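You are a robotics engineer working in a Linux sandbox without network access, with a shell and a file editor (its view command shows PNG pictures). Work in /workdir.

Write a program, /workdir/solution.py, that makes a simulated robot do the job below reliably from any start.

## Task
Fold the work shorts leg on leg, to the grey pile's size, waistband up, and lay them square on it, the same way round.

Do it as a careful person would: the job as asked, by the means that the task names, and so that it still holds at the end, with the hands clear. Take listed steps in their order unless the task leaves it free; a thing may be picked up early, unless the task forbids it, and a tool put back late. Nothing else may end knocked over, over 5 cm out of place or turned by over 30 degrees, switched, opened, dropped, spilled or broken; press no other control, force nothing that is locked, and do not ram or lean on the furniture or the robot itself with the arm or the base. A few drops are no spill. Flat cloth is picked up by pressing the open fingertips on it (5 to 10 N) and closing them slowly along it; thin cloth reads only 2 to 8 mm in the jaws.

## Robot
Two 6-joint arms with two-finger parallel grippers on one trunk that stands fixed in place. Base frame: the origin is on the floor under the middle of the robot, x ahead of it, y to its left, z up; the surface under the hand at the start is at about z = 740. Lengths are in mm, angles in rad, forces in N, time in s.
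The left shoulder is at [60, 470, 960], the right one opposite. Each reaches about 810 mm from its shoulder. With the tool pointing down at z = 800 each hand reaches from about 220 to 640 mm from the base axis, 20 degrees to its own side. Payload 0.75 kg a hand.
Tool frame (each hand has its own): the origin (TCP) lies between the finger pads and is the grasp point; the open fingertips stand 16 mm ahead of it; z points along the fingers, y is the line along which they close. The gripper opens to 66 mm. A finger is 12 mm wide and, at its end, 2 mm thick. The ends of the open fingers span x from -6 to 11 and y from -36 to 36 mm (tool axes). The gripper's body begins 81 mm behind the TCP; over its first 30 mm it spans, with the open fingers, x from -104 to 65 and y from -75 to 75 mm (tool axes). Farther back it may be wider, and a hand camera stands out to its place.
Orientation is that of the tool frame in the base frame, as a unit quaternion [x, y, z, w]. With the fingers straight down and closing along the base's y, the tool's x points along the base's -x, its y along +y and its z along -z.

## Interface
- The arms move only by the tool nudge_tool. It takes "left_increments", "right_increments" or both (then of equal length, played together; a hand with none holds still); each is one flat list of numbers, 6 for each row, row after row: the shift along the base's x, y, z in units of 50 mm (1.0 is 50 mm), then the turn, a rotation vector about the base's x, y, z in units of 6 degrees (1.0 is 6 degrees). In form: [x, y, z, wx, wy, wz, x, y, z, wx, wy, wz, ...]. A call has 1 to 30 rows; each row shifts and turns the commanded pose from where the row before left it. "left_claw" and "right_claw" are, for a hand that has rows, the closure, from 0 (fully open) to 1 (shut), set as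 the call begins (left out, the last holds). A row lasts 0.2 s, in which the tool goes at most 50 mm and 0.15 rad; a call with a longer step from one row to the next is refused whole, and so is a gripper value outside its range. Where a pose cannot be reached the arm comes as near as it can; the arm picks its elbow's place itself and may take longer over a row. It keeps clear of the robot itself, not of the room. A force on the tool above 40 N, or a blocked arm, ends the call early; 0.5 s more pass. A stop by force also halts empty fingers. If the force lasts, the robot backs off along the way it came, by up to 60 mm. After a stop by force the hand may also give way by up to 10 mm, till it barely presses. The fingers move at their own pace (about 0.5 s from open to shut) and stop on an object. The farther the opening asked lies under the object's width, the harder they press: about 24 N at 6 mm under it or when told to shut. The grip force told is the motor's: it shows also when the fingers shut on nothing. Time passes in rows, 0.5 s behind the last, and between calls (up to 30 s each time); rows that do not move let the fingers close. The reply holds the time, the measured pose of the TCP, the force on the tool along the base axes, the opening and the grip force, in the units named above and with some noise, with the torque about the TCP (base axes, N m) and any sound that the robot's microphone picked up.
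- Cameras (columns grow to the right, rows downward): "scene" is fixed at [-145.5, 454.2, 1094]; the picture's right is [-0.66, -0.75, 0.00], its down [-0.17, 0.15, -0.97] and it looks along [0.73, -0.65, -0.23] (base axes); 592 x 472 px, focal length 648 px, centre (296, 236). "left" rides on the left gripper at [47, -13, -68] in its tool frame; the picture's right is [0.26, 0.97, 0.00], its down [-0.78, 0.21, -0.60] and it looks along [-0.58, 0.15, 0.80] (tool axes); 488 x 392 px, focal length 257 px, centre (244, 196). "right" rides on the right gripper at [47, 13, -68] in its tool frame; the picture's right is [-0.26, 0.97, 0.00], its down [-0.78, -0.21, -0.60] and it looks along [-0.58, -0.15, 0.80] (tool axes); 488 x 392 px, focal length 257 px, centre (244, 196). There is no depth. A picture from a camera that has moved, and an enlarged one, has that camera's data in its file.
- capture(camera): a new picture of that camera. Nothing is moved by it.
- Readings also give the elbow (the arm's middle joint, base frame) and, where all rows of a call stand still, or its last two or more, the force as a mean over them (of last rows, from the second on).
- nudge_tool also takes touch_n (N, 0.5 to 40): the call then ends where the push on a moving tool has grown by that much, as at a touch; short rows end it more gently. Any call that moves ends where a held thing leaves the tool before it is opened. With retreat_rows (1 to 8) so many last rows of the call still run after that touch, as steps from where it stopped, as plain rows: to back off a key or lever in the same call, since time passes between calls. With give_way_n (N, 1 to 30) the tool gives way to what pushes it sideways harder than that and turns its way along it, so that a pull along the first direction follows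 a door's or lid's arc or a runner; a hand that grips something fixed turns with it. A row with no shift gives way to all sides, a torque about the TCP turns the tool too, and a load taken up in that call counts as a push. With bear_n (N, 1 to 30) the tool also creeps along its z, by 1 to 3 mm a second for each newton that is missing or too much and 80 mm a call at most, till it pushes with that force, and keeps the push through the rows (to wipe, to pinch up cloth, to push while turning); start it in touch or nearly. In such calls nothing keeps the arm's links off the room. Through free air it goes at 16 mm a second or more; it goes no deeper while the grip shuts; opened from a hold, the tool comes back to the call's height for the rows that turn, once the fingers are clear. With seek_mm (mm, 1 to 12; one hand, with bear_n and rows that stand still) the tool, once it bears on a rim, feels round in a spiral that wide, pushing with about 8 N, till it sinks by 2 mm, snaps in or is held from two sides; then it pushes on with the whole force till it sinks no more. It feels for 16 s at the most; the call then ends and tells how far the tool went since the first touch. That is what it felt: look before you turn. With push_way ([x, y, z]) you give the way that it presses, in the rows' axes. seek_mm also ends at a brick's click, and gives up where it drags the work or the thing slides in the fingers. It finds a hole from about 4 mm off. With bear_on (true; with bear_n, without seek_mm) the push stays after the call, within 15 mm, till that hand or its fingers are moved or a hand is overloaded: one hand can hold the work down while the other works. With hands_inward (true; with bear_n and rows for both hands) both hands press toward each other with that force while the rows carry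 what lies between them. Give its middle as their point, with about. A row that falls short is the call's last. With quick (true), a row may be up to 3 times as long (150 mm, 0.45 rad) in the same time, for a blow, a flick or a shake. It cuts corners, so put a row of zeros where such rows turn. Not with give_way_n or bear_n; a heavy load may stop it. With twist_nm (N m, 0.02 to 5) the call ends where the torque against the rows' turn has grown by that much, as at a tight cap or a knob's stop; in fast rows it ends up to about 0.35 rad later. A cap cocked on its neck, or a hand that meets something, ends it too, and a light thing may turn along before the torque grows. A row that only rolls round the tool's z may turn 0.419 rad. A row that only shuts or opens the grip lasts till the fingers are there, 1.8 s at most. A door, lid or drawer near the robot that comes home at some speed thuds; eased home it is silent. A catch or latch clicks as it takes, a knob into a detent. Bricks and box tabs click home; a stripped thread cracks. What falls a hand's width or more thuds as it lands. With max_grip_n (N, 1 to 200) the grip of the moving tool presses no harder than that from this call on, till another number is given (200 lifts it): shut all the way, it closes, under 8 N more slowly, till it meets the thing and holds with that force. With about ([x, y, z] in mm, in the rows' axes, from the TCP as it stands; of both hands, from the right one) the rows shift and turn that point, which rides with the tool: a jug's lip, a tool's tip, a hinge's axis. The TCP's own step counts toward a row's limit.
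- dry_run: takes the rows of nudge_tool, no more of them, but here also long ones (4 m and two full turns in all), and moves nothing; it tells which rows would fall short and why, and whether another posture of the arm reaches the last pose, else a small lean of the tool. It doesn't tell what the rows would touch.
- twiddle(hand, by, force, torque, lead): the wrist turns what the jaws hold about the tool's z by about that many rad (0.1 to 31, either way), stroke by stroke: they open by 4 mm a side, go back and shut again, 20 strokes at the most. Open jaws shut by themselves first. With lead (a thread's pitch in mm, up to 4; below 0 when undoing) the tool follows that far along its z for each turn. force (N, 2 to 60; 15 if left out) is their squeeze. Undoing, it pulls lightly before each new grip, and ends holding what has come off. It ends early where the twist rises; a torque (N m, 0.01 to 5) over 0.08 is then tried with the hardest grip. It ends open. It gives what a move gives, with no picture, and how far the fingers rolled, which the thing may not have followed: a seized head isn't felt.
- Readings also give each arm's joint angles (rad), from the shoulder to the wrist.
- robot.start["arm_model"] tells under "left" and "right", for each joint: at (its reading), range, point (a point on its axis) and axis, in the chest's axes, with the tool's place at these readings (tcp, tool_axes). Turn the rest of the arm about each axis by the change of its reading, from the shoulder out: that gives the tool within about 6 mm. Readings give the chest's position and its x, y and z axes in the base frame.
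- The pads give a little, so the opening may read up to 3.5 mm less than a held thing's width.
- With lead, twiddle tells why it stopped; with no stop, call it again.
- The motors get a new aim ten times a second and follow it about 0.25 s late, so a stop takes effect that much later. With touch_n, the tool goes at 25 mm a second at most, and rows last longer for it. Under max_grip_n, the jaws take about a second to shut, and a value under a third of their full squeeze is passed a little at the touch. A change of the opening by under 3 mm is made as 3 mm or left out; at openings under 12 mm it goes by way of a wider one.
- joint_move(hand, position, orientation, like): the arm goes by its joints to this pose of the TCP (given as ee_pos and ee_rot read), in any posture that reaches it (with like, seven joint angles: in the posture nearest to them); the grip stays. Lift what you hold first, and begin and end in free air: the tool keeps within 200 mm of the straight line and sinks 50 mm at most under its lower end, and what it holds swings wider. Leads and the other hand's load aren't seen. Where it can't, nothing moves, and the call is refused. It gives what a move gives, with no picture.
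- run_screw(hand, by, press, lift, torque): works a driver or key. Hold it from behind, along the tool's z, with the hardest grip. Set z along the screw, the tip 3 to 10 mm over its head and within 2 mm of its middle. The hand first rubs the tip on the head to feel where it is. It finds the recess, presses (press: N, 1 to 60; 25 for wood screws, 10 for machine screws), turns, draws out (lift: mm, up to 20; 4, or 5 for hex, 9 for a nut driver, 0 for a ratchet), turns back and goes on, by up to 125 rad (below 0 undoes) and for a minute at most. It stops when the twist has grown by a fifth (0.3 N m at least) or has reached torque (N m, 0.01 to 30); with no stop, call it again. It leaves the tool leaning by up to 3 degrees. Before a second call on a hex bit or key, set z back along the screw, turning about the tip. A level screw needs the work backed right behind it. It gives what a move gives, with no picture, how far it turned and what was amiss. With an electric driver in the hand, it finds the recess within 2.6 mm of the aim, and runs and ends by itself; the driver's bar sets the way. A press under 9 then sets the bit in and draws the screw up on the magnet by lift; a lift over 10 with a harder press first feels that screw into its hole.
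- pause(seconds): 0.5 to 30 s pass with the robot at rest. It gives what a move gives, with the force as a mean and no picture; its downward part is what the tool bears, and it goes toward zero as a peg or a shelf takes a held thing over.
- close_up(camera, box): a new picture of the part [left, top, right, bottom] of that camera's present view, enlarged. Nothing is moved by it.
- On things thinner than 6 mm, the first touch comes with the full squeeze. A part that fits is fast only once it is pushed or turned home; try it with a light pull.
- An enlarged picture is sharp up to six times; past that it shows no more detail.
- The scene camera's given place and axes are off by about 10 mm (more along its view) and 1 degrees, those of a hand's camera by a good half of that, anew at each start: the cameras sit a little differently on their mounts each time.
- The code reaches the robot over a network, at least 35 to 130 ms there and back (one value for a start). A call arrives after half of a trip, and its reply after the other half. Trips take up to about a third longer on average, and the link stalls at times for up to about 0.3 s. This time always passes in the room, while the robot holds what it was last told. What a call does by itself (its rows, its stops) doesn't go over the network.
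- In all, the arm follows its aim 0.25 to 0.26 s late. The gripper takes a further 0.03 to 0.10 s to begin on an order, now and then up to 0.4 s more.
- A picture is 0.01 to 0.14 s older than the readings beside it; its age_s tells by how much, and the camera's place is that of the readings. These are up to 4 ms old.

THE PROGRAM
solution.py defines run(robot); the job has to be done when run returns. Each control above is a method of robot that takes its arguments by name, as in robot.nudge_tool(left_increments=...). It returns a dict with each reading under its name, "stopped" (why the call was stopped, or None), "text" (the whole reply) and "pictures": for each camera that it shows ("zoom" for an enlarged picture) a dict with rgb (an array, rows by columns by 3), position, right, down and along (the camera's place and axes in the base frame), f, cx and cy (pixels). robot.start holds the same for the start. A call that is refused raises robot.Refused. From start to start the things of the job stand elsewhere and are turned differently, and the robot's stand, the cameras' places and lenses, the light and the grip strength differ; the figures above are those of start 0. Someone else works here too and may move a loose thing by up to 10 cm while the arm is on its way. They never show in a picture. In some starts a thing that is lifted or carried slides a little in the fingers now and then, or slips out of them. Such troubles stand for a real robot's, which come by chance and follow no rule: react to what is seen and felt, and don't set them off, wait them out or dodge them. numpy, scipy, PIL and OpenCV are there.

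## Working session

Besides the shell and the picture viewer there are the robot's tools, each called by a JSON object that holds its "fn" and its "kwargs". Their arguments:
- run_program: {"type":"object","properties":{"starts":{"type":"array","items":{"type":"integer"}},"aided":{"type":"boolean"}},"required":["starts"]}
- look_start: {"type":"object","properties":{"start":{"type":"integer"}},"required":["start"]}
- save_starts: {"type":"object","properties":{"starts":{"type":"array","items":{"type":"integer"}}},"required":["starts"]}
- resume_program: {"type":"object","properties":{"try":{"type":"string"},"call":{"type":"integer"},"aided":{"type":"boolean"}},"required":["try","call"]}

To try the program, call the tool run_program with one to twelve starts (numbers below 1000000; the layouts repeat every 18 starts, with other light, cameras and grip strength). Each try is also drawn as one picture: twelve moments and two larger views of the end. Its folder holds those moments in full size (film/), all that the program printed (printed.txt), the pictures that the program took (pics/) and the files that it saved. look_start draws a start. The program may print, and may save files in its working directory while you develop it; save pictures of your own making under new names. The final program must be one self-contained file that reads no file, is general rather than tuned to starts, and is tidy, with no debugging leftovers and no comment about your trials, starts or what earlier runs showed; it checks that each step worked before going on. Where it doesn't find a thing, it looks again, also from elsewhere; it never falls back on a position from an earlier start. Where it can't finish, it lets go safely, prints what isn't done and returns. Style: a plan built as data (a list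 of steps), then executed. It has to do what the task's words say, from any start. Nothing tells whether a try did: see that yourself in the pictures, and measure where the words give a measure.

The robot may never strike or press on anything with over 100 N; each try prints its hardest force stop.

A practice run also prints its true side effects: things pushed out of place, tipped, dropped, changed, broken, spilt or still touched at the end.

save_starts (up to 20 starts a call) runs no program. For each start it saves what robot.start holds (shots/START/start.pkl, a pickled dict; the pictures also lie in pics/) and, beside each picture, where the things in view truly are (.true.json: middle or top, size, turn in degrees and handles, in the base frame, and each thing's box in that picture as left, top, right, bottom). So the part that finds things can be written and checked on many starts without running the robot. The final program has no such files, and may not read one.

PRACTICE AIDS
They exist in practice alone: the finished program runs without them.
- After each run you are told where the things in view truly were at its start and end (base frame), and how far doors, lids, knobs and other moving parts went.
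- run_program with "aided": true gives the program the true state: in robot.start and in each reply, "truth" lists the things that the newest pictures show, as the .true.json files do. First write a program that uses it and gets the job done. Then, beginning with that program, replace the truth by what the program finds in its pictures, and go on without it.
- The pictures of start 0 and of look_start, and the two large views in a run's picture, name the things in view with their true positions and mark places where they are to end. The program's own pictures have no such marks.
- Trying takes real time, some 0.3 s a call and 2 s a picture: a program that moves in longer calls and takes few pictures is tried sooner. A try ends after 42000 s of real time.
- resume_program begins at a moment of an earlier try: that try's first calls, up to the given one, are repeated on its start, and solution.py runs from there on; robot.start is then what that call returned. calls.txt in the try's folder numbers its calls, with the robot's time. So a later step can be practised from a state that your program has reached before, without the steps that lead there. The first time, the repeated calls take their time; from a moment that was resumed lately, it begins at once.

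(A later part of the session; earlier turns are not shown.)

```bash
cd /workdir && sed -n 420,800p dev/sol.py
```

```text
    """Both arms' errors and the open shorts' frame that best explain all the views, and how well each agrees."""
    borders = [tuple(part[::3] for part in view.border(OPEN_SHORTS, tints[view.hand])) for view in views]
    own = {hand: [view for view in views if view.hand == hand] for hand in HANDS}
    tips = {hand: fingertip_pixels(own[hand]) for hand in HANDS}

    def unpack(x):
        return {LEFT: x[:13], RIGHT: x[13:26]}, Frame(*x[26:])

    def misfit(x, matches):
        errors, frame = unpack(x)
        parts = [OPEN_SHORTS.gaps(frame, view.on_plane(pixels[near], CLOTH, errors[view.hand]), index[near]) / 5
                 for view, (pixels, _), (index, near) in zip(views, borders, matches)]
        parts += [own[hand][0].fingertip_misfit(tips[hand], errors[hand]) / 4 for hand in HANDS]
        return np.concatenate(parts + [errors[hand] / ERROR_SIZE for hand in HANDS])

    edges = [view.edge(border, CLOTH, np.zeros(13)) for view, border in zip(views, borders)]
    frames = [OPEN_SHORTS.fit(*edge, range(-24, 25, 3))[0] for edge in edges]
    if any(frame is None for frame in frames):
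        return None, None, [0.0]
    x = np.r_[np.zeros(26), np.median([[*frame.origin, frame.angle] for frame in frames], 0)]
    for gate in (20, 20, 12, 8):
        matches = [OPEN_SHORTS.match(frame, *edge, gate) for frame, edge in zip(frames, edges)]
        x = least_squares(misfit, x, loss="soft_l1", args=(matches,), max_nfev=12).x
        errors, frame = unpack(x)
        edges = [view.edge(border, CLOTH, errors[view.hand]) for view, border in zip(views, borders)]
        frames = [frame] * len(views)
    return errors, frame, [OPEN_SHORTS.match(frame, *edge, 8)[1].mean() for edge in edges]


def edge_place(frame, edges, axis, sign, span, expected):
    """Where, along an axis of the frame, the edge facing that way lies within a span of the other axis; else None."""
    local, facing = frame.to_local(edges[0]), turned(edges[1], -frame.angle)
    chosen = (facing[:, axis] * sign > 0.7) & (abs(local[:, axis] - expected) < 45)
    chosen &= (local[:, 1 - axis] > span[0]) & (local[:, 1 - axis] < span[1])
    return np.median(local[chosen, axis]) if chosen.sum() > 8 else None


def waistband_middle(points, normals, hem):
    """The frame at the middle of the waistband's edge, pointing away from the lifted hem; None if unclear."""
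    far = points[np.linalg.norm(points - hem[:2], axis=1) > 150]
    if len(far) < 100:
        return None
    frame = Frame(*hem[:2], bearing(far.mean(0) - hem[:2]))
    for _ in range(2):
        local, facing = frame.to_local(points), turned(normals, -frame.angle)
        band = local[(facing[:, 0] > 0.45) & (local[:, 0] > 100) & (local[:, 0] < 520) & (abs(local[:, 1]) < 260)]
        if len(band) < 80:
            return None
        labels = connected_components(np.linalg.norm(band[:, None] - band, axis=2) < 10)[1]
        band = band[labels == np.bincount(labels).argmax()]
        band = band[np.argsort(band[:, 1])]
        if len(band) < 80:
            return None
        line = frame.to_base([band[0], *(part.mean(0) for part in np.array_split(band, 20)), band[-1]])
        run = np.r_[0, np.cumsum(np.linalg.norm(np.diff(line, axis=0), axis=1))]
        right, middle, left = np.transpose([np.interp(run[-1] / 2 + np.array([-90, 0, 90]), run, axis) for axis in line.T])
        frame = Frame(*hem[:2], bearing(left - right) - 90)
    return Frame(*middle, frame.angle) if abs(run[-1] - WAIST) < 30 else None


# ---------------------------------------------------------------- moving and looking

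class Arms:
    """Moves the hands and takes pictures, allowing for the arms' errors."""

    def __init__(self, robot):
        self.robot, self.reply = robot, robot.start
        self.errors, self.tints = {hand: np.zeros(13) for hand in HANDS}, {}

    def read_pose(self, hand):
        rotation = Rotation.from_quat(self.reply[hand + "_ee_rot"])
        return np.array(self.reply[hand + "_ee_pos"], float), rotation

    def pose(self, hand):
        tcp, rotation = self.read_pose(hand)
        turn, shift = joint_shift(joint_axes(hand, read_joints(hand, self.reply)), self.errors[hand][:6])
        return turn @ (tcp + rotation.apply(TIP)) + shift, Rotation.from_matrix(turn) * rotation

    def tip(self, hand):
        return self.pose(hand)[0]

    def width(self, hand):
        return self.reply[hand + "_width"]

    def pressing(self, hand):
        return self.reply[hand + "_wrist_force"][2] > 9

    def as_read(self, hand, tip, rotation):
        """The TCP and rotation that the arm reads when it truly has this pose."""
        axes = joint_axes(hand, solve_joints(hand, tip, rotation)[0])
        turn, shift = joint_shift(axes, -self.errors[hand][:6])
        return turn @ (tip - rotation.apply(TIP)) + shift, Rotation.from_matrix(turn) * rotation

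    def play(self, rows, claw=None, **options):
        """Plays the rows of each hand; False if they were cut short."""
        for first in range(0, len(next(iter(rows.values()))), 30):
            call = {hand + "_increments": np.ravel(rows[hand][first:first + 30]).tolist() for hand in rows}
            if claw is not None:
                call.update({hand + "_claw": claw for hand in rows})
            self.reply = self.robot.nudge_tool(**call, **options)
            if self.reply["stopped"] or "out of reach" in self.reply["text"]:
                return False
        return True

    def hold(self, hands, count, **options):
        return self.play({hand: np.zeros((count, 6)) for hand in hands}, **options)

    def move(self, stations, step=40, wait=0, **options):
        """Moves the hands together through stations, each of which gives a pose for every moving hand."""
        now = {hand: self.read_pose(hand) for hand in stations[0]}
        rows = {hand: [] for hand in now}
        for station in stations:
            goal = {hand: self.as_read(hand, *station[hand]) for hand in now}
            legs = {hand: (goal[hand][0] - now[hand][0], (goal[hand][1] * now[hand][1].inv()).as_rotvec())
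                    for hand in now}
            count = 1 + int(max(max(np.linalg.norm(shift) / step, np.linalg.norm(turn) / 0.12)
                                for shift, turn in legs.values()))
            for hand, (shift, turn) in legs.items():
                rows[hand] += [np.r_[shift / 50, np.degrees(turn) / 6] / count] * count
            now = goal
        return self.play({hand: rows[hand] + [np.zeros(6)] * wait for hand in rows}, **options)

    def follow(self, stations, step):
        """Moves through stations; if that is cut short, goes on with those that are still ahead."""
        if not self.move(stations, step):
            gaps = [sum(np.linalg.norm(pose[0] - self.tip(hand)) for hand, pose in station.items()) for station in stations]
            self.move(stations[np.argmin(gaps) + 1:] or stations[-1:], step)

    def settle(self, station, tolerance=3.0):
        """Works off the sag and friction that keep the hands from their poses."""
        for _ in range(4):
            off = {hand: pose for hand, pose in station.items()
                   if np.linalg.norm(pose[0] - self.tip(hand)) > tolerance
                   or np.degrees((pose[1] * self.pose(hand)[1].inv()).magnitude()) > 0.4 * tolerance}
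            if not off or any(map(self.pressing, off)) or not self.move([off], step=20):
                return

    def swing(self, hand, tip, rotation):
        """Takes an empty hand to a pose by its joints."""
        tcp, read = self.as_read(hand, np.asarray(tip, float), rotation)
        q, side = solve_joints(hand, tcp + read.apply(TIP), read)[0], SIDE[hand]
        like = [side * q[0], q[1], 0, q[2], side * q[3], q[4], side * q[5]]
        self.reply = self.robot.joint_move(hand=hand, position=tcp.tolist(), orientation=read.as_quat().tolist(),
                                           like=[float(angle) for angle in like])

    def rest(self, hand):
        if self.tip(hand)[2] < 840:
            self.lift([hand], 100)
        self.swing(hand, REST[hand], fingers_down(0))

    def snap(self, hand):
        reply = self.robot.capture(camera=hand)
        return View(hand, reply["pictures"][hand], {**self.reply, **reply})

    def edges(self, hand, shape):
        """The edges of the shape's colour in a new picture, as points and normals at the shape's height."""
        view = self.snap(hand)
        return view.edge(view.border(shape, self.tints[hand]), shape.z, self.errors[hand])

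    def clutter(self, hand):
        """Bench points that a new picture shows covered by something other than the shorts."""
        view = self.snap(hand)
        masks = colour_masks(hand, view.hues, self.tints[hand])
        other = (masks["wood"] + masks["green"] + finger_mask(hand) == 0).astype("u1")
        rows, columns = np.nonzero(cv2.morphologyEx(other, cv2.MORPH_OPEN, np.ones((7, 7), "u1"))[::3, ::3])
        return view.on_plane(3 * np.c_[columns, rows] + 0.5, BENCH, self.errors[hand])

    def aim(self, hand, points, height=1140, elsewhere=False):
        """Takes the camera where the most of these bench points show past the fingers."""
        middle = (points.min(0) + points.max(0)) / 2
        offset, mount = camera_mount(hand)
        hidden, joints, here = finger_mask(hand), read_joints(hand, self.reply), self.tip(hand)
        toward, other = bearing(SHOULDER[hand][:2] - middle), self.pose(OTHER[hand])
        options = []
        places = [(0, 0), (60, 0), (120, 0), (200, 0), (130, -40), (130, 40), (220, -35), (220, 35)]
        for (back, aside), drop, spin in product(places, (0, 50), range(-180, 180, 15)):
            place = at_height(middle, height - drop) + back * heading(toward + aside)
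            tip, rotation = camera_pose(hand, place, middle, spin)
            if not reachable(hand, tip, rotation) or tip[0] < 260 or hands_gap((tip, rotation), other) < 40:
                continue
            if elsewhere and np.linalg.norm(tip - here) < 50:
                continue
            rays = (np.c_[points, np.full(len(points), CLOTH)] - tip - rotation.apply(offset)) @ rotation.as_matrix() @ mount
            u, v = (np.array([244, 196]) + 257 * rays[:, :2] / rays[:, 2:]).T.astype(int)
            shown = (abs(u - 244) < 225) & (abs(v - 196) < 178) & ~hidden[v.clip(0, 391), u.clip(0, 487)]
            cost = 0.0007 * back + 0.012 * abs(solve_joints(hand, tip, rotation)[0] - joints).sum() - shown.mean()
            options.append((cost, tip, rotation))
        for _, tip, rotation in sorted(options, key=lambda option: option[0])[:12]:
            with suppress(self.robot.Refused):
                return self.swing(hand, tip, rotation)
        raise Unfinished("the camera cannot be brought over the work")

    def locate(self, hand, shape, guess, views=2, spread=24):
        """Finds a shape near a guessed frame. Returns its frame and the edges seen."""
        points, normals, unseen = np.zeros((0, 2)), np.zeros((0, 2)), np.ones(len(shape.points), bool)
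        for count in range(1, views + 3):
            outline = guess.to_base(shape.points)
            self.aim(hand, np.r_[outline[::20], outline[unseen][::2]], elsewhere=count > 1)
            seen = self.edges(hand, shape)
            points, normals = np.r_[points, seen[0]], np.r_[normals, seen[1]]
            frame, share = shape.fit(points, normals, guess.angle + np.arange(-spread, spread + 1, 3))
            if share > 0.8 or share > 0.45 and count >= views:
                return frame, (points, normals)
            if share > 0.25:
                guess = frame
            if len(points):
                unseen = cKDTree(points).query(guess.to_base(shape.points))[0] > 15
        raise Unfinished(f"the {shape.colour} shorts cannot be made out")

    def still_there(self, hand, shape, frame):
        """False if a new picture shows that the shape no longer lies at its frame."""
        points, normals = self.edges(hand, shape)
        close = np.linalg.norm(points - self.tip(hand)[:2], axis=1) < 250
        return close.sum() < 100 or shape.match(frame, points[close], normals[close], 22)[1].mean() > 0.3

    def lower(self, station, sight=None, claw=0.0):
        """Brings the hands to just over their poses; False if they do not get there or the thing in sight has moved."""
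        near = {hand: (tip + 12 * UP, rotation) for hand, (tip, rotation) in station.items()}
        try:
            for hand, (tip, rotation) in near.items():
                self.swing(hand, *stretched(hand, tip + 95 * UP, rotation))
        except self.robot.Refused:
            return False
        if sight and not self.still_there(next(iter(station)), *sight):
            return False
        self.move([{hand: stretched(hand, tip + [0, 0, 35], rotation) for hand, (tip, rotation) in near.items()}],
                  claw=claw)
        self.move([near], step=20)
        self.settle(near)
        return all(self.tip(hand)[2] < near[hand][0][2] + 6 for hand in near)

    def tipping(self, hand):
        """The moment that a load on one finger alone puts on the tool."""
        axis = np.cross(self.pose(hand)[1].apply([0, 1, 0]), UP)
        return axis * (axis @ self.reply[hand + "_moment"])

    def pinch(self, hands, force):
        """Presses the fingertips on the cloth, rolls the hands so that both fingers bear, and closes them slowly."""
        unloaded = {hand: self.tipping(hand) for hand in hands}
        self.hold(hands, 13, bear_n=force, **PRESS_DOWN)
        share = {hand: (self.tipping(hand) - unloaded[hand]) / (force * HALF_OPENING / 1000) for hand in hands}
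        if any(np.linalg.norm(share[hand]) > 0.4 for hand in hands):
            self.play({hand: np.outer([1, 1, 0, 0], np.r_[0, 0, 0, share[hand].clip(-1, 1) / 6]) for hand in hands},
                      bear_n=force, **PRESS_DOWN)
        self.hold(hands, 4, bear_n=force, claw=1, max_grip_n=19, **PRESS_DOWN)
        self.tighten(hands)

    def unpinch(self, station, force):
        """Sets the hands down where they pinched and opens them along the cloth, which spreads it again."""
        self.move([{hand: (tip + 6 * UP, rotation) for hand, (tip, rotation) in station.items()}], step=15)
        self.hold(station, 9, bear_n=force / 2, **PRESS_DOWN)
        self.hold(station, 5, bear_n=force / 2, claw=0, **PRESS_DOWN)
        self.lift(station, 60)

    def pick_up(self, hands):
        self.lift(hands, 45)
        self.tighten(hands)

    def tighten(self, hands):
        """Shuts the jaws anew, since their force fades as the cloth between them gives."""
        for limit in (18, 200):
            self.hold(hands, 1, claw=1, max_grip_n=limit)

    def shift(self, ways, step=20, **options):
        """Moves each hand through offsets from where it stands."""
        poses = {hand: self.pose(hand) for hand in ways}
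        self.move([{hand: stretched(hand, poses[hand][0] + offset, poses[hand][1]) for hand, offset in zip(ways, offsets)}
                   for offsets in zip(*ways.values())], step=step, **options)

    def lift(self, hands, height):
        """Raises the hands; after pressing, the first move is partly spent on easing the press."""
        goal = {hand: stretched(hand, self.tip(hand) + [0, 0, height], self.pose(hand)[1]) for hand in hands}
        self.move([goal], step=20)
        if any(self.tip(hand)[2] < goal[hand][0][2] - 0.4 * height for hand in hands):
            self.move([goal], step=20)

    def slide(self, hand, paths, force, away=0):
        """Presses the open fingertips down, draws them along paths of poses and lifts them off."""
        self.hold([hand], 9, bear_n=force, **PRESS_DOWN)
        start = self.tip(hand)
        for path in paths:
            stations = [{hand: (at_height(tip, start[2]), rotation)} for tip, rotation in path]
            for _ in range(5):
                self.move(stations, step=9, wait=2, bear_n=force, **PRESS_DOWN)
                stations, lag = stations[-1:], at_height(path[-1][0] - self.tip(hand), 0)
                if np.linalg.norm(lag) < 7:
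                    break
        slid, back = self.tip(hand) - start, -lag.clip(-25, 25) + away
        self.shift({hand: [back + [0, 0, 2 * force], back + [0, 0, 2 * force + 110]]}, step=25)
        return slid


def push_path(start, goal, count=8):
    """The frames of the pushed edge along which the pile, sliding square to it, gets from start to goal.

    Each comes with the offset along that edge at which the push has to act to turn the pile as needed.
    """
    chord = goal.origin - start.origin
    sign = int(np.sign(chord[1]))
    slant = PUSHED_EDGE[sign].slant
    first, last = (heading(frame.angle + slant + 90)[:2] * sign * np.linalg.norm(chord) for frame in (start, goal))
    square, cube = 3 * chord - 2 * first - last, first + last - 2 * chord
    frames, offsets = [], []
    for s in np.linspace(0, 1, count + 1):
        speed, bend = first + 2 * square * s + 3 * cube * s * s, 2 * square + 6 * cube * s
        frames.append(Frame(*(start.origin + first * s + square * s * s + cube * s ** 3), bearing(speed * sign) - 90))
        offsets.append(sign * (speed[0] * bend[1] - speed[1] * bend[0]) / np.linalg.norm(speed) ** 3 * 140 ** 2)
    return frames, np.array(offsets)


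def best_goal(pile, goals):
    """Of frames that each come with a cost, the one for which that and the strain of the push are least."""
    def cost(goal):
        strain = abs(push_path(pile, goal[0])[1]).max()
        return goal[1] + 0.5 * strain + max(0, strain - 40)
    return min(goals, key=cost)[0]


def berths(angle):
    """Places where the right hand can load the pile, each with a cost that grows with its turn from `angle`."""
    places = []
    for turn, shift in product(range(-18, 11, 2), range(-12, 25, 4)):
        x = Frame.through((-108, -87), (294 + shift, 0), turn).origin[0]
        ahead, aside = turned((140, -87), turn) + [x, 0] - SHOULDER[RIGHT][:2]
        y = np.sqrt(720 ** 2 - ahead ** 2) - aside
        if y > 132:
            places.append((Frame(x, y, turn), 1.5 * abs(shift) + abs(turn - angle)))
    return places


def rearmost(pile):
    return pile.to_base(np.multiply(PILE_HALF_SIZE, [(-1, -1), (-1, 1)]))[:, 0].min()


def clearance(shorts, pile):
    """How far the pile stays from the halved shorts' seam."""
    return shorts.to_local(pile.to_base(PILE.points))[:, 1].min()


# ---------------------------------------------------------------- the job

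HEM_FORCE, NECK_FORCE, FOLD_FORCE, TOW_FORCE, TUG_FORCE = 18, 16, 18, 9, 4
TUG = 30.0
# The least openings that tell of both plies in the jaws.
HEM_BITE, NECK_BITE, FOLD_BITE = 2.8, 3.1, 4.8
LAY_ANGLE, PARK_ANGLE, OVERSHOOT = 42.0, 29.0, 24.0
# The hands' ways in laying leg on leg: distance still to go, and height over the bench.
SIDE_LAY = {RIGHT: [(338, 308), (328, 258), (245, 212), (115, 125), (24, 40), (0, 14)],
            LEFT: [(235, 250), (225, 205), (158, 163), (81, 91), (18, 34), (0, 14)]}
SEAM_DEPTH, EDGE_DEPTHS = 36.0, (40.0, 48.0, 56.0)
LAY_ROLL, LAY_HEIGHT = 18.0, 18.0
PICK_LEAN = 38
SEAM_AT, WAIST_AT, FOLD_SLANT = 149.0, 138.0, 3.0
LAY_PATH = [(221, 20, 33), (152, 42, 37), (136, 4, 16), (80, 0, 4), (25, 0, 0)]


class Job:
    """The steps of the job, and what has been found out so far."""

    def __init__(self, robot):
        self.arms = Arms(robot)
        self.shorts = self.pile = self.home = self.berth = self.junction = self.fold = None
        self.grips, self.skews = {}, {}
        self.top, self.seat = PILE, Frame(0, 0, 0)      # what shows of the pile, and the pile's frame in that one's

    def survey(self):
        """Looks at the open shorts from many sides, which gives their place and the arms' errors."""
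        arms = self.arms
        for _ in range(3):
            views = []
            arms.rest(LEFT)
            for hand in (RIGHT, LEFT):
                for place, spot, spin in SURVEY_VIEWS[hand]:
                    poses = (camera_pose(hand, place, spot, spin + change) for change in sorted(range(-90, 91, 10), key=abs))
                    arms.swing(hand, *next(pose for pose in poses if reachable(hand, *pose, 590)))
                    views.append(arms.snap(hand))
                arms.tints[hand] = wood_tint([view for view in views if view.hand == hand])
                if hand == RIGHT:
                    arms.rest(RIGHT)
            errors, self.shorts, agreement = calibrate(views, arms.tints)
            if min(agreement) > 0.4:
```

```bash
cd /workdir && sed -n 800,1170p dev/sol.py
```

```text
            if min(agreement) > 0.4:
                arms.errors = errors
                return
        raise Unfinished("the open shorts were not found")

    def find_pile(self):
        """Finds the pile beside the shorts and chooses the berth where both hands can load it."""
        self.pile = self.arms.locate(LEFT, PILE, Frame(*self.shorts.to_base([210, 490]), 0))[0]
        self.home = self.pile
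        self.berth = best_goal(self.pile, berths(0))

    def slide_left_leg(self, y, distance, force, sight=None):
        """Presses on the left leg near its hem and slides the fingers to the left. Returns how far, or None."""
        arms, shorts = self.arms, self.shorts
        start, rotation = shorts.at(45, y), fingers_down(shorts.angle, -10)
        if not arms.lower({LEFT: (start, rotation)}, sight):
            return None
        return arms.slide(LEFT, [[(start + distance * shorts.left, rotation)]], force) @ shorts.left

    def left_edge(self):
        """How far from the shorts' middle line the left leg's outer edge lies near the hem."""
        arms, shorts = self.arms, self.shorts
        for height in (1080, 1130, 1050):
            arms.aim(LEFT, shorts.to_base(list(product((20, 120, 260), (190, 240, 290, 380)))), height, elsewhere=True)
            place = edge_place(shorts, arms.edges(LEFT, OPEN_SHORTS), 1, 1, (15, 115), 235)
            if place is not None:
                return place
        raise Unfinished("the left leg cannot be made out")

    def close_legs(self):
        """Slides the left leg over until its inner edge meets the right leg's."""
        for _ in range(3):
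            slid = self.slide_left_leg(85, -LEG_GAP - 8, 7, (OPEN_SHORTS, self.shorts))
            if slid is not None:
                break
            self.shorts = self.arms.locate(LEFT, OPEN_SHORTS, self.shorts)[0]
        if slid is None or -slid < LEG_GAP - 8:
            raise Unfinished("the legs could not be brought together")
        self.junction = self.shorts.at(43, slid / 2)

    def pinch_hem(self):
        """Pinches both legs where they meet. A tug at the left leg shows whether it is caught as well."""
        arms, closed = self.arms, self.left_edge()
        station = {RIGHT: (self.junction, fingers_down(self.shorts.angle - 8, -18))}
        for _ in range(4):
            if not arms.lower(station):
                raise Unfinished("the hem is out of reach")
            arms.pinch([RIGHT], HEM_FORCE)
            arms.pick_up([RIGHT])
            self.slide_left_leg(165, TUG, TUG_FORCE)
            arms.tighten([RIGHT])
            if arms.width(RIGHT) > HEM_BITE and self.left_edge() < closed - 15:
                return
            arms.unpinch(station, HEM_FORCE)
            arms.rest(RIGHT)
            excess = self.left_edge() - closed
            if abs(excess) > 5:
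                self.slide_left_leg(50 + excess, -excess, 7)
            arms.rest(LEFT)
        raise Unfinished("the two legs could not be pinched together")

    def lift_hem(self):
        """Lifts the hem, which draws the waistband within the left hand's reach."""
        arms = self.arms
        arms.rest(LEFT)
        within_reach = SHOULDER[LEFT][0] + np.sqrt(690 ** 2 - (SHOULDER[LEFT][1] - self.shorts.origin[1]) ** 2)
        height = np.clip(980 + (555 - within_reach) / 1.17, 940, 1030)
        high = {RIGHT: stretched(RIGHT, (235, max(self.junction[1], 20), height), leaned(fingers_down(0), 15, 90))}
        arms.move([{RIGHT: (at_height(self.junction, 840), arms.pose(RIGHT)[1])}, high], step=25)
        arms.settle(high, 8)
        self.check_hold([RIGHT], "the hem")

    def check_hold(self, hands, what):
        if any(self.arms.width(hand) < 1.5 for hand in hands):
            raise Unfinished(f"{what} slipped out of the fingers")

    def find_waistband(self):
        arms = self.arms
        hem = arms.tip(RIGHT)
        guess = Frame(hem[0] + 325, self.shorts.origin[1], 0)
        ends = [(x, y) for x in (-110, -60, -10) for y in (-220, -180, 180, 220)] + [(-30, 0), (30, 0)]
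        for height in (1120, 1170, 1080, 1140):
            arms.aim(LEFT, guess.to_base(ends), height, elsewhere=True)
            for _ in range(3):
                neck = waistband_middle(*arms.edges(LEFT, OPEN_SHORTS), hem)
                if neck is None:
                    break
                excess = level_distance(neck.origin, SHOULDER[LEFT]) - 706
                if excess < 0 or arms.tip(RIGHT)[2] > 1060:
                    return neck
                arms.lift([RIGHT], min(excess + 20, 60))
        raise Unfinished("the waistband was not found")

    def pinch_waistband(self):
        """Pinches the front and the back of the waistband in their middle with the left hand."""
        arms = self.arms
        for claw, depth in ((0.25, 30), (0.0, 36), (0.0, 42)):
            neck = self.find_waistband()
            point = neck.at(-depth, 0)
            arms.shift({RIGHT: [np.array([25, 0, -25])]})
            for skew in (0, -12, -24, -36):
                rotation = level_grip(LEFT, point, neck.angle + skew, skews=range(0, -31, -5))
                if rotation is not None and arms.lower({LEFT: (point, rotation)}, claw=claw):
                    break
            else:
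                raise Unfinished("the waistband is out of reach")
            arms.pinch([LEFT], NECK_FORCE)
            arms.pick_up([LEFT])
            self.check_hold([RIGHT], "the hem")
            if arms.width(LEFT) > NECK_BITE:
                return
            arms.move([{LEFT: (point + [0, 0, 8], rotation)}], step=15)
            arms.hold([LEFT], 2, claw=0)
            arms.lift([LEFT], 100)
            arms.shift({RIGHT: [np.array([-25, 0, 25])]})
        raise Unfinished("the waistband could not be pinched")

    def lay_leg_on_leg(self):
        """Lets the halves hang back to back and lays them down sideways, outer edge first."""
        arms = self.arms
        pile = self.pile.to_base(PILE.points)
        for angle in LAY_ANGLE - np.arange(5):
            line = Frame(249, -22 + 0.3 * self.shorts.origin[1], angle + 7)
            if np.linalg.norm(pile - line.to_base([RIDGE, 0]), axis=1).min() > 55:
                break
        travel = heading(angle + 104)
        ends = {RIGHT: line.at(0, 0, BENCH), LEFT: line.at(RIDGE, 0, BENCH)}

        def station(number):
            tips = {hand: ends[hand] - travel * SIDE_LAY[hand][number][0] + UP * SIDE_LAY[hand][number][1]
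                    for hand in HANDS}
            return {RIGHT: stretched(RIGHT, tips[RIGHT], fingers_down(line.angle, -3 * number)),
                    LEFT: stretched(LEFT, tips[LEFT], leaned(fingers_down(line.angle - 10), 30, bearing(-travel)))}

        neck, hanging = arms.tip(LEFT), station(0)
        raised = {LEFT: stretched(LEFT, at_height(neck, 980), fingers_down(8)),
                  RIGHT: stretched(RIGHT, (260, neck[1] - 170, 1045), fingers_down(20))}
        waist_high = {hand: stretched(hand, hanging[hand][0] + offset, hanging[hand][1])
                      for hand, offset in ((LEFT, [0, 0, 135] - 30 * line.ahead), (RIGHT, [0, 0, -20] - 20 * line.ahead))}
        arms.move([raised, waist_high], step=22, wait=3)
        arms.tighten(HANDS)
        arms.move([hanging], step=22)
        arms.settle(hanging, 8)
        arms.hold(HANDS, 4)
        self.check_hold(HANDS, "the shorts")
        arms.follow([station(number) for number in range(1, 5)], step=16)
        arms.move([station(5)], step=12)
        arms.hold(HANDS, 2, claw=0.6)
        arms.shift({RIGHT: [heading(angle + 62) * 28], LEFT: [travel * 22 + [0, 0, 26]]}, step=15)
        arms.shift({RIGHT: [np.array([10, 10, 120])], LEFT: [np.array([0, 0, 100])]})
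        arms.hold(HANDS, 1, claw=0)
        arms.rest(LEFT)
        self.shorts, _ = arms.locate(RIGHT, HALVED_SHORTS, Frame.through((40, -70), line.origin, angle))

    def parking_place(self):
        """The nearest place for the halved shorts that is clear of the pile's berth and of other things."""
        arms, line = self.arms, Frame(*self.berth.origin, PARK_ANGLE)
        aside = clearance(line, self.berth) - 20
        places = [Frame(*line.to_base([ahead, aside]), PARK_ANGLE) for ahead in range(-300, -80, 4)]
        places = [place for place in places if 568 < level_distance(place.at(215, -243), SHOULDER[RIGHT]) < 612]
        arms.aim(RIGHT, places[0].to_base(list(product((-20, 40, 200), (-150, -250, -340)))), 1080)
        clutter = arms.clutter(RIGHT)

        def covered(place):
            return (abs(place.to_local(clutter) - (146, -225)) < (154, 115)).all(1).sum() // 5

        return min(places, key=covered)

    def make_room(self):
        """Slides the halved shorts out of the pile's berth; a short stroke back takes out the bend that this makes."""
        arms, place = self.arms, self.parking_place()

        def turn_missed(contact):
            middle = (self.shorts.angle + place.angle) / 2
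            way = turned(place.to_base(contact) - self.shorts.to_base(contact), -middle)
            arm = np.subtract(contact, (228, -142))
            turn = np.degrees((arm[0] * way[1] - arm[1] * way[0]) / (165 ** 2 + arm @ arm))
            return abs(self.shorts.angle + turn - place.angle)

        for _ in range(3):
            contact = min(((x, -215) for x in range(100, 301, 5)), key=turn_missed)
            start, end = self.shorts.at(*contact, CLOTH + 3), place.at(*contact, CLOTH + 3)
            points = [*np.linspace(start, end - OVERSHOOT * place.left, 4), end + 3 * place.left]
            yaws = [*np.linspace(self.shorts.angle, place.angle, 4), place.angle]
            path = [(point, level_grip(RIGHT, point, yaw, range(10, 56, 2))) for point, yaw in zip(points, yaws)]
            if any(rotation is None for _, rotation in path):
                break
            if arms.lower({RIGHT: path[0]}, (HALVED_SHORTS, self.shorts)):
                arms.slide(RIGHT, [path[1:-1], path[-1:]], TOW_FORCE)
            self.shorts, _ = arms.locate(RIGHT, HALVED_SHORTS, place)
            if clearance(self.shorts, self.berth) > 4:
                return
        raise Unfinished("there is no room for the pile beside the shorts")

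    def push(self, frames, offsets):
        """Pushes the pile through frames with the left hand's open fingertips, which glide on the bench."""
        arms = self.arms
        way = int(np.sign(frames[-1].origin[1] - frames[0].origin[1]))
        edge = PUSHED_EDGE[way]
        along = np.clip((offsets.min() + offsets.max()) / 2 - 5, edge.least, edge.most)

        def pose(frame, gap=0):
            tip = frame.at(along, -way * (edge.distance + gap), BENCH)
            rotations = [fingers_down(frame.angle + edge.skew + 90 * way, lean) for lean in range(edge.lean, -21, -2)]
            return tip, next((r for r in rotations if reachable(LEFT, tip, r, 588)), rotations[-1])

        if arms.lower({LEFT: pose(frames[0], gap=22)}, (PILE, self.pile) if self.top is PILE else None):
            arms.slide(LEFT, [[pose(frame) for frame in frames]], 2, frames[-1].left * -way * 15)
        else:
            arms.lift([LEFT], 100)

    def push_pile(self, goals):
        """Pushes the pile in stages toward the best of some goals, each of which has a cost, and looks after each."""
        way = int(np.sign(goals[0][0].origin[1] - self.pile.origin[1]))
        for _ in range(5):
            pile = self.pile
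            nearest = min((goal for goal, _ in goals),
                          key=lambda goal: abs(goal.to_local(pile.origin)[0]) + 2 * abs(goal.angle - pile.angle))
            distance = way * pile.to_local(nearest.origin)[1]
            if distance < 16:
                break
            straight = Frame(*pile.to_base(turned([0, way * distance], PUSHED_EDGE[way].slant)), pile.angle)
            frames, offsets = push_path(pile, best_goal(pile, goals) if distance > 75 else straight)
            count = 5 if distance > 220 or distance > 150 and np.ptp(offsets) > 56 else 9
            self.push(frames[:count], offsets[:count])
            seen = self.arms.locate(LEFT, self.top, frames[count - 1], views=1)[0]
            self.pile = Frame(*seen.to_base(self.seat.origin), seen.angle + self.seat.angle)

    def fetch_pile(self):
        """Slides the pile to its berth."""
        arms, berth = self.arms, self.berth
        arms.rest(RIGHT)
        self.home = self.pile = arms.locate(LEFT, PILE, self.pile)[0]
        goals = [goal for goal in berths(berth.angle) if clearance(self.shorts, goal[0]) > 2]
        self.push_pile(goals)
        if np.linalg.norm(self.pile.origin - berth.origin) > 60:
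            raise Unfinished("the pile did not reach the middle of the bench")

    def fold_station(self, depth):
        """Looks at the halved shorts and gives the poses for pinching both ends of the second fold line."""
        shorts, edges = self.arms.locate(RIGHT, HALVED_SHORTS, self.shorts)

        def edge(axis, sign, span, expected):
            place = edge_place(shorts, edges, axis, sign, span, expected)
            return expected if place is None else place

        fold = edge(0, 1, (-150, -20), LENGTH) - FOLDED_LENGTH
        seam, outer = edge(1, 1, (fold, fold + 90), 0), edge(1, -1, (fold - 20, fold + 45), -283)
        self.shorts, self.fold = shorts, Frame(*shorts.to_base([fold, seam]), shorts.angle + FOLD_SLANT)
        self.grips = {LEFT: -SEAM_DEPTH, RIGHT: outer + depth - seam}
        station = {}
        for hand, leans in ((RIGHT, range(PICK_LEAN, 0, -2)), (LEFT, range(18, 50, 2))):
            point, yaw = self.fold.at(0, self.grips[hand], CLOTH + 4), self.fold.angle + 90 * SIDE[hand]
            station[hand] = point, level_grip(hand, point, yaw, leans, range(0, -39 * SIDE[hand], -2 * SIDE[hand]))
            if station[hand][1] is None:
                raise Unfinished("the fold line is out of reach")
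            self.skews[hand] = wrapped(bearing(station[hand][1].apply([0, 1, 0])) - 90 - yaw)
        return station

    def pinch_fold_line(self):
        """Pinches both plies at both ends of the second fold line."""
        arms = self.arms
        for depth in EDGE_DEPTHS:
            arms.rest(LEFT)
            station = self.fold_station(depth)
            if arms.lower(station, (HALVED_SHORTS, self.shorts)):
                arms.pinch(HANDS, FOLD_FORCE)
                arms.pick_up(HANDS)
                if all(arms.width(hand) > FOLD_BITE for hand in HANDS):
                    return
                arms.unpinch(station, FOLD_FORCE)
        raise Unfinished("the fold line could not be pinched")

    def lay_on_pile(self):
        """Lifts the shorts by the fold line and drapes them on the pile, waistband first."""
        arms, pile = self.arms, self.pile
        drop = FOLDED_LENGTH - HALF_OPENING

        def station(frame, x, z, aside=0, roll=0, leans=(0, 24)):
            for short in range(0, 60, 4):
                poses = {hand: carrying(hand, frame.at(x, SEAM_AT + self.grips[hand] - aside - short, z),
                                        frame.angle + self.skews[hand], lean, roll) for hand, lean in zip(HANDS, leans)}
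                if poses[RIGHT] and poses[LEFT]:
                    return poses
            raise Unfinished("the pile is out of reach")

        def laying(height, behind=0, aside=0):
            return station(pile, WAIST_AT - drop + height + behind, PILE_TOP + LAY_HEIGHT + height, aside,
                           LAY_ROLL * (1 - height / drop))

        here = Frame.through((0, SEAM_AT + self.grips[LEFT]), arms.tip(LEFT), self.fold.angle)
        hanging = laying(drop + 12, LAY_PATH[0][1] - 12, LAY_PATH[0][2])
        arms.move([station(here, 0, z, leans=(18, 30)) for z in (900, PILE_TOP + drop + 45)], step=25)
        arms.tighten(HANDS)
        arms.move([hanging], step=20)
        arms.settle(hanging, 5)
        arms.hold(HANDS, 6)
        self.check_hold(HANDS, "the shorts")
        arms.follow([laying(*waypoint) for waypoint in LAY_PATH], step=14)
        arms.move([laying(0)], step=10)
        arms.settle(laying(0), 5)
        arms.hold(HANDS, 2, claw=0.7)
        back = -pile.ahead * 28
        arms.shift({hand: [back + [0, 0, 8], back + [0, 0, 130]] for hand in HANDS}, step=14)
        arms.hold(HANDS, 1, claw=0)
        arms.rest(RIGHT)

    def inspect_stack(self):
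        """Measures how the folded shorts lie on the pile."""
        shorts, edges = self.arms.locate(LEFT, FOLDED_SHORTS, self.pile)
        points = edges[0][FOLDED_SHORTS.match(shorts, *edges, 40)[1]]
        self.top, self.seat = FOLDED_SHORTS, Frame(*shorts.to_local(self.pile.origin), self.pile.angle - shorts.angle)
        overhang = np.percentile((abs(self.pile.to_local(points)) - PILE_HALF_SIZE).max(1), 97)
        if overhang > 20 or np.linalg.norm(self.seat.origin) > 25 or abs(self.seat.angle) > 8:
            print("Not done: the shorts lie on the pile, but not square within its edges.")

    def return_pile(self):
        """Slides the loaded pile back to where it stood, but clear of the robot and of the bench's edge."""
        home = self.home
        goals = [(Frame(*(home.origin + (dx, -4)), home.angle + turn), 2 * abs(dx + 3) + abs(turn))
                 for dx in range(-19, 38, 4) for turn in range(-16, 17, 2)]
        self.push_pile([goal for goal in goals if rearmost(goal[0]) > PLATFORM_CLEAR])
        if np.linalg.norm(self.pile.origin - home.origin) > 45:
            raise Unfinished("the pile is not back in its place")

    def withdraw(self):
        """Sets down anything held and takes both hands clear."""
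        arms = self.arms
        holding = [hand for hand in HANDS if arms.width(hand) < 20]
        if holding:
            height = max(0, min(arms.tip(hand)[2] for hand in holding) - 850)
            arms.shift({hand: [-height * UP] for hand in holding})
        arms.hold(HANDS, 3, claw=0)
        for hand in HANDS:
            with suppress(arms.robot.Refused):
                arms.rest(hand)


PLAN = [
    ("find the shorts", Job.survey),
    ("find the pile", Job.find_pile),
    ("bring the legs together", Job.close_legs),
    ("take the hem", Job.pinch_hem),
    ("lift the hem", Job.lift_hem),
    ("take the waistband", Job.pinch_waistband),
    ("lay leg on leg", Job.lay_leg_on_leg),
    ("make room for the pile", Job.make_room),
    ("fetch the pile", Job.fetch_pile),
    ("take the second fold line", Job.pinch_fold_line),
    ("lay the shorts on the pile", Job.lay_on_pile),
    ("check the stack", Job.inspect_stack),
    ("put the pile back", Job.return_pile),
]


def run(robot):
    job = Job(robot)
    for number, (_, step) in enumerate(PLAN):
        try:
            step(job)
        except (Unfinished, robot.Refused) as trouble:
            print(f"Stopped: {trouble}. Not done:", "; ".join(name for name, _ in PLAN[number:]))
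            break
    job.withdraw()
```

```bash
cd /workdir && cat dev/hooks.py; cat tmp/e_tug.py; cat tmp/mk.sh tmp/res.sh; ls runs | tail -30
```

```text
# ======== development hooks (not part of the final program)
import json, pickle, traceback
np.set_printoptions(precision=1, suppress=True, linewidth=200)
def log(*a):
    with open('log.txt','a') as f: print(*a,file=f)
Frame.__repr__=lambda s:'(%.0f,%.0f,%.1f)'%(*s.origin,s.angle)
LAYOUT={0:(378.1,176.9),1:(335.6,108.5),2:(335.4,109.5),3:(318.1,154.3),4:(423.7,249.8),5:(311.9,165.7),6:(387.7,316.0),7:(332.1,120.1),8:(330.4,123.2),9:(335.5,109.3),10:(326.3,134.6),11:(367.8,198.1),12:(328.8,127.9),13:(328.6,128.8),14:(327.8,129.8),15:(323.9,140.3),16:(273.6,91.3),17:(434.5,233.2)}
ZS={1:1007.5,2:1044.9,9:1016.3,12:1046.6,13:992.1,14:1009.7}
VARIANTS={}; STOP=None; RESUME=None; CUR={}
def level(A,h,r):
    y=A.pose(h)[1].apply([0,1,0]); ax=np.cross(y,[0,0,1])
    return 'roll=%.1f M=%.2f'%(np.degrees(y[2]),np.dot(r[h+'_moment'],ax))
class Spy:
    def __init__(s,r): s.r=r; s.start=r.start; s.Refused=r.Refused; s.n=0; s.truth={}
    def call(s,name,**a):
        s.n+=1; r=getattr(s.r,name)(**a)
        for t in r.get('truth') or []: s.truth[t['name']+('L' if t['name']=='folded shorts' and t['centre'][2]<755 else '')]=t
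        if name=='capture':
            with open('caps.jsonl','a') as f: f.write(json.dumps({'n':s.n,'cam':a['camera'],'step':CUR.get('step'),'errors':CUR['job'].arms.errors,**{k:v for k,v in {**CUR['job'].arms.reply,**r}.items() if k not in('pictures','text')}},default=lambda o:np.array(o).tolist())+'\n')
        if name in('nudge_tool','joint_move'):
            A=CUR['job'].arms; old=A.reply; A.reply=r; hs=[h for h in HANDS if h+'_increments' in a or a.get('hand')==h]
            tag=','.join('%s=%s'%(k,v) for k,v in a.items() if k in('bear_n','max_grip_n',hs[0]+'_claw'))
            log('#%d t=%.0f %s %s'%(s.n,r['time'],name[0],tag),*['%s %s F=%s w=%s g=%s'%(h[0],A.tip(h),np.array(r[h+'_wrist_force']).round(),r[h+'_width'],r[h+'_gripper_force']) for h in hs],*([level(A,h,r) for h in hs] if 'bear_n' in a or CUR.get('lv') else []),r['stopped'] or '',*['SHORT '+l[:200] for l in r['text'].split('\n') if 'out of reach' in l]); A.reply=old
        return r
    def __getattr__(s,name): return lambda **a:s.call(name,**a)
def tell(tag=''):
    T=CUR['spy'].truth; t=T.get('work shorts')
    if t and tag!='low': log('   TRUTH',tag,np.array(t['own_corners']).astype(int).tolist(),'neck',t['neck'],'top',t['top_z'],'open',t['lies_open'],'piles',[(*T[k]['centre'][:2],T[k]['yaw']+90) for k in('folded shorts','folded shortsL') if k in T])
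    if t and 'folded shorts' in T and tag in('END','the shorts') and CUR['step'] not in('lay_leg_on_leg',):
        F=Frame(*T['folded shorts']['centre'][:2],T['folded shorts']['yaw']+90); f=lambda p:np.rint(F.to_local(np.array(p))).astype(int).tolist()
        log('   INPILE',tag,'corners',f(t['corners']),'own',f(t['own_corners']),'neck',f(t['neck']),'top',t['top_z'])
def spy_on(cls,name,show):
    f=getattr(cls,name)
    def g(*a,**k):
        r=f(*a,**k); show(r,*a,**k); return r
    setattr(cls,name,g)
spy_on(Arms,'locate',lambda r,s,h,sh,g,**k:(log('   LOCATED',sh.colour,r[0],'guess',g),tell()))
spy_on(Shape,'fit',lambda r,s,p,*a:CUR.get('step')!='survey' and log('   fit',s.colour,len(p),r[0],round(r[1],2)))
spy_on(Arms,'settle',lambda r,s,st,*a:log('   settled',*['%s want %s err %s %s'%(h[0],p[0],s.tip(h)-p[0],np.degrees((s.pose(h)[1]*p[1].inv()).as_rotvec())) for h,p in st.items()]))
spy_on(Job,'find_waistband',lambda r,s:(log('   NECK',r),tell()))
def held(r,s,*a):
    s.arms.robot.capture(camera='scene'); tell(a[1])
    if CUR['step']=='lay_on_pile': s.arms.snap(LEFT)
    if CUR['step']=='lay_leg_on_leg': probe(s,'hang')
def probe(job,tag):
    A=job.arms; A.snap(LEFT); t=CUR['spy'].truth.get('work shorts'); l,r=A.tip(LEFT),A.tip(RIGHT); a=bearing(l-r)
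    f=lambda p,o:[int(x) for x in (*turned((np.array(p)-o)[:2],-a),p[2]-o[2])]
    if t: log('   PROBE %-8s'%tag,'waist',*[f(p,l) for p in t['own_corners'][2:]],'neck',f(t['neck'],l),'hem',*[f(p,r) for p in t['own_corners'][:2]],'span',int(np.linalg.norm(l-r)),'w',A.width(LEFT),A.width(RIGHT))
def halved(r,s):
    t=CUR['spy'].truth.get('work shorts')
    if t: log('   HALVED',s.shorts,np.rint(s.shorts.to_local(np.array(t['own_corners']))).astype(int).tolist(),'neck',s.shorts.to_local(t['neck']).round(),'top',t['top_z'])
spy_on(Job,'lay_leg_on_leg',halved); spy_on(Job,'make_room',halved)
spy_on(Job,'check_hold',held)
spy_on(Job,'parking_place',lambda r,s:log('   PLACE',r,round(level_distance(r.at(215,-243),SHOULDER[RIGHT]))))
spy_on(Job,'pinch_fold_line',lambda r,s:log('   GRIPS',s.grips,s.skews))
spy_on(Arms,'lower',lambda r,s,st,*a,**k:log('   lowered',r))
spy_on(Arms,'unpinch',lambda r,s,*a:log('   UNPINCH'))
spy_on(Arms,'pick_up',lambda r,s,*a:log('   PICKED',[s.width(h) for h in a[0]]))
_ep=edge_place
def edge_place(*a):
    r=_ep(*a); log('   EDGE',a[2:],r); return r
_ed=Arms.edges
def _edges(s,h,sh): CUR['edges']=_ed(s,h,sh); return CUR['edges']
Arms.edges=_edges
def seen(r,s,h,sh,f):
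    p,n=CUR['edges']; c=np.linalg.norm(p-s.tip(h)[:2],axis=1)<250
    log('   SIGHT',CUR['step'],r,c.sum(),*([round(sh.match(f,p[c],n[c],g)[1].mean(),2) for g in (22,12)] if c.any() else []))
spy_on(Arms,'still_there',seen)
_lo=Arms.locate
def _locate(s,*a,**k): CUR['loc']=_lo(s,*a,**k); return CUR['loc']
Arms.locate=_locate
spy_on(Job,'inspect_stack',lambda r,s:log('   SEAT',s.seat,'extent',np.percentile(s.pile.to_local(CUR['loc'][1][0]),[1,99],axis=0).round().tolist(),'overhang',np.percentile((abs(s.pile.to_local(CUR['loc'][1][0]))-PILE_HALF_SIZE).max(1),97).round()))
spy_on(Job,'lay_on_pile',lambda r,s:(s.arms.robot.capture(camera='scene'),tell('END')))
spy_on(Job,'push',lambda r,s,fr,of:log('   PUSH',fr[0],fr[-1],of.round()))
spy_on(Job,'survey',lambda r,s:log('   CAL',s.shorts,s.arms.errors,s.arms.tints))
spy_on(Job,'find_pile',lambda r,s:log('   BERTH',s.pile,s.berth))
def run(robot):
    spy=Spy(robot); job=Job(spy); CUR.update(spy=spy,job=job); first=0
    p=robot.start['left_ee_pos']; k=min(LAYOUT,key=lambda i:abs(np.array(LAYOUT[i])-p[:2]).sum()+abs(ZS.get(i,p[2])-p[2]))
    if RESUME:
        import base64; first,k,st,(job.arms.errors,job.arms.tints)=pickle.loads(base64.b64decode(RESUME))
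        job.__dict__.update({a:Frame(*b[1:]) if isinstance(b,tuple) and b[0]=='F' else b for a,b in st.items()})
        if first>11: job.top=FOLDED_SHORTS
        job.skews=job.skews or {}; job.grips=job.grips or {}
    globals().update(VARIANTS.get(k,{})); log('START',k,VARIANTS.get(k))
    for i,(name,step) in list(enumerate(PLAN))[first:]:
        CUR['step']=step.__name__; log('STEP',i,step.__name__,'after call',spy.n)
        pickle.dump((i,k,{a:('F',*b.origin,b.angle) if isinstance(b,Frame) else b for a,b in job.__dict__.items() if a not in('arms','top')},(job.arms.errors,job.arms.tints)),open('state%d.pkl'%i,'wb'))
        try: getattr(job,step.__name__)()
        except (Unfinished,robot.Refused) as e: log('FAIL',e); print('FAIL',name,e); break
        except Exception: log('CRASH',traceback.format_exc()); print('CRASH',name); break
        if step.__name__==STOP:
            if STOP=='lay_on_pile':
                A=job.arms; A.robot.capture(camera='scene')
                for pts in ([(139,-160),(-139,-160),(0,-190),(60,-160),(139,0),(-139,0)],[(139,160),(-139,160),(0,190),(139,0),(-139,0),(139,-40)]): A.aim(LEFT,job.pile.to_base(pts)); A.snap(LEFT)
                tell('END')
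            return
    CUR['step']='withdraw'; job.withdraw(); spy.capture(camera='scene'); tell('END'); log('HOME',job.home,job.pile)
CYCLES=3
def right_edge(self):
    arms, shorts = self.arms, self.shorts
    arms.aim(RIGHT, shorts.to_base(list(product((20, 120, 260), (-260, -310, -380)))), 1080)
    return edge_place(shorts, arms.edges(RIGHT, OPEN_SHORTS), 1, -1, (15, 115), -305)
def pinch_hem(self):
    arms, closed = self.arms, self.left_edge()
    station = {RIGHT: (self.junction, fingers_down(self.shorts.angle - 8, -18))}
    def corners():
        t=CUR['spy'].truth['work shorts']; return np.rint(self.shorts.to_local(np.array(t['own_corners'][:2]))).astype(int).tolist()
    log('   CYC closed %.1f'%closed,corners(),'slid',round(2*self.shorts.to_local(self.junction)[1]))
    for k in range(CYCLES+2):
        if not arms.lower(station): raise Unfinished("the hem is out of reach")
        arms.pinch([RIGHT], HEM_FORCE); w0=arms.width(RIGHT)
        e0=edge_place(self.shorts, arms.edges(LEFT, OPEN_SHORTS), 1, 1, (15, 115), 225) or 0
        arms.pick_up([RIGHT]); w1=arms.width(RIGHT)
        e1=edge_place(self.shorts, arms.edges(LEFT, OPEN_SHORTS), 1, 1, (15, 115), 225) or 0
        self.slide_left_leg(165, TUG, TUG_FORCE); w2=arms.width(RIGHT)
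        arms.tighten([RIGHT]); e2=self.left_edge(); ok=arms.width(RIGHT) > HEM_BITE and e2 < closed - 15
        log('   CYC %d F=%d w %.1f %.1f %.1f e %.1f shift %.1f tug %.1f rel %.1f'%(k,TUG_FORCE,w0,w1,w2,e0-closed,e0-e1,e2-e1,e2-closed),ok,corners())
        if ok and k>=CYCLES-1: return
        arms.unpinch(station, HEM_FORCE)
        r=right_edge(self); arms.rest(RIGHT)
        excess = self.left_edge() - closed
        if abs(excess) > 5:
            self.slide_left_leg(50 + excess, -excess, 7)
            e=self.left_edge()-closed
        else: e=excess
        log('   CYC open right %.1f excess %.1f -> %.1f'%(r or 0,excess,e),corners())
    raise Unfinished("no pinch")
Job.pinch_hem=pinch_hem
STOP='lay_leg_on_leg'
VARIANTS={k:dict(TUG_FORCE=(3,5,7)[k%3]) for k in range(18)}
#!/bin/sh
cd /workdir; cat dev/sol.py dev/hooks.py $1 > solution.py
#!/bin/sh
# res.sh RUNDIR STEP [extra python]: build a solution that resumes at that step
cd /workdir; echo "RESUME='$(base64 -w0 runs/$1/state$2.pkl)'" > tmp/var.py; echo "$3" >> tmp/var.py; tmp/mk.sh tmp/var.py; grep "STEP $2 " runs/$1/log.txt
046_start123
046_start125
047_start126
047_start127
047_start130
047_start131
047_start132
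047_start133
047_start134
047_start135
047_start137
047_start138
047_start139
047_start142
048_start139
049_start142
050_start144
050_start145
050_start146
050_start147
050_start148
050_start149
050_start150
050_start151
050_start152
050_start156
050_start158
050_start160
051_start139
052_start142
```

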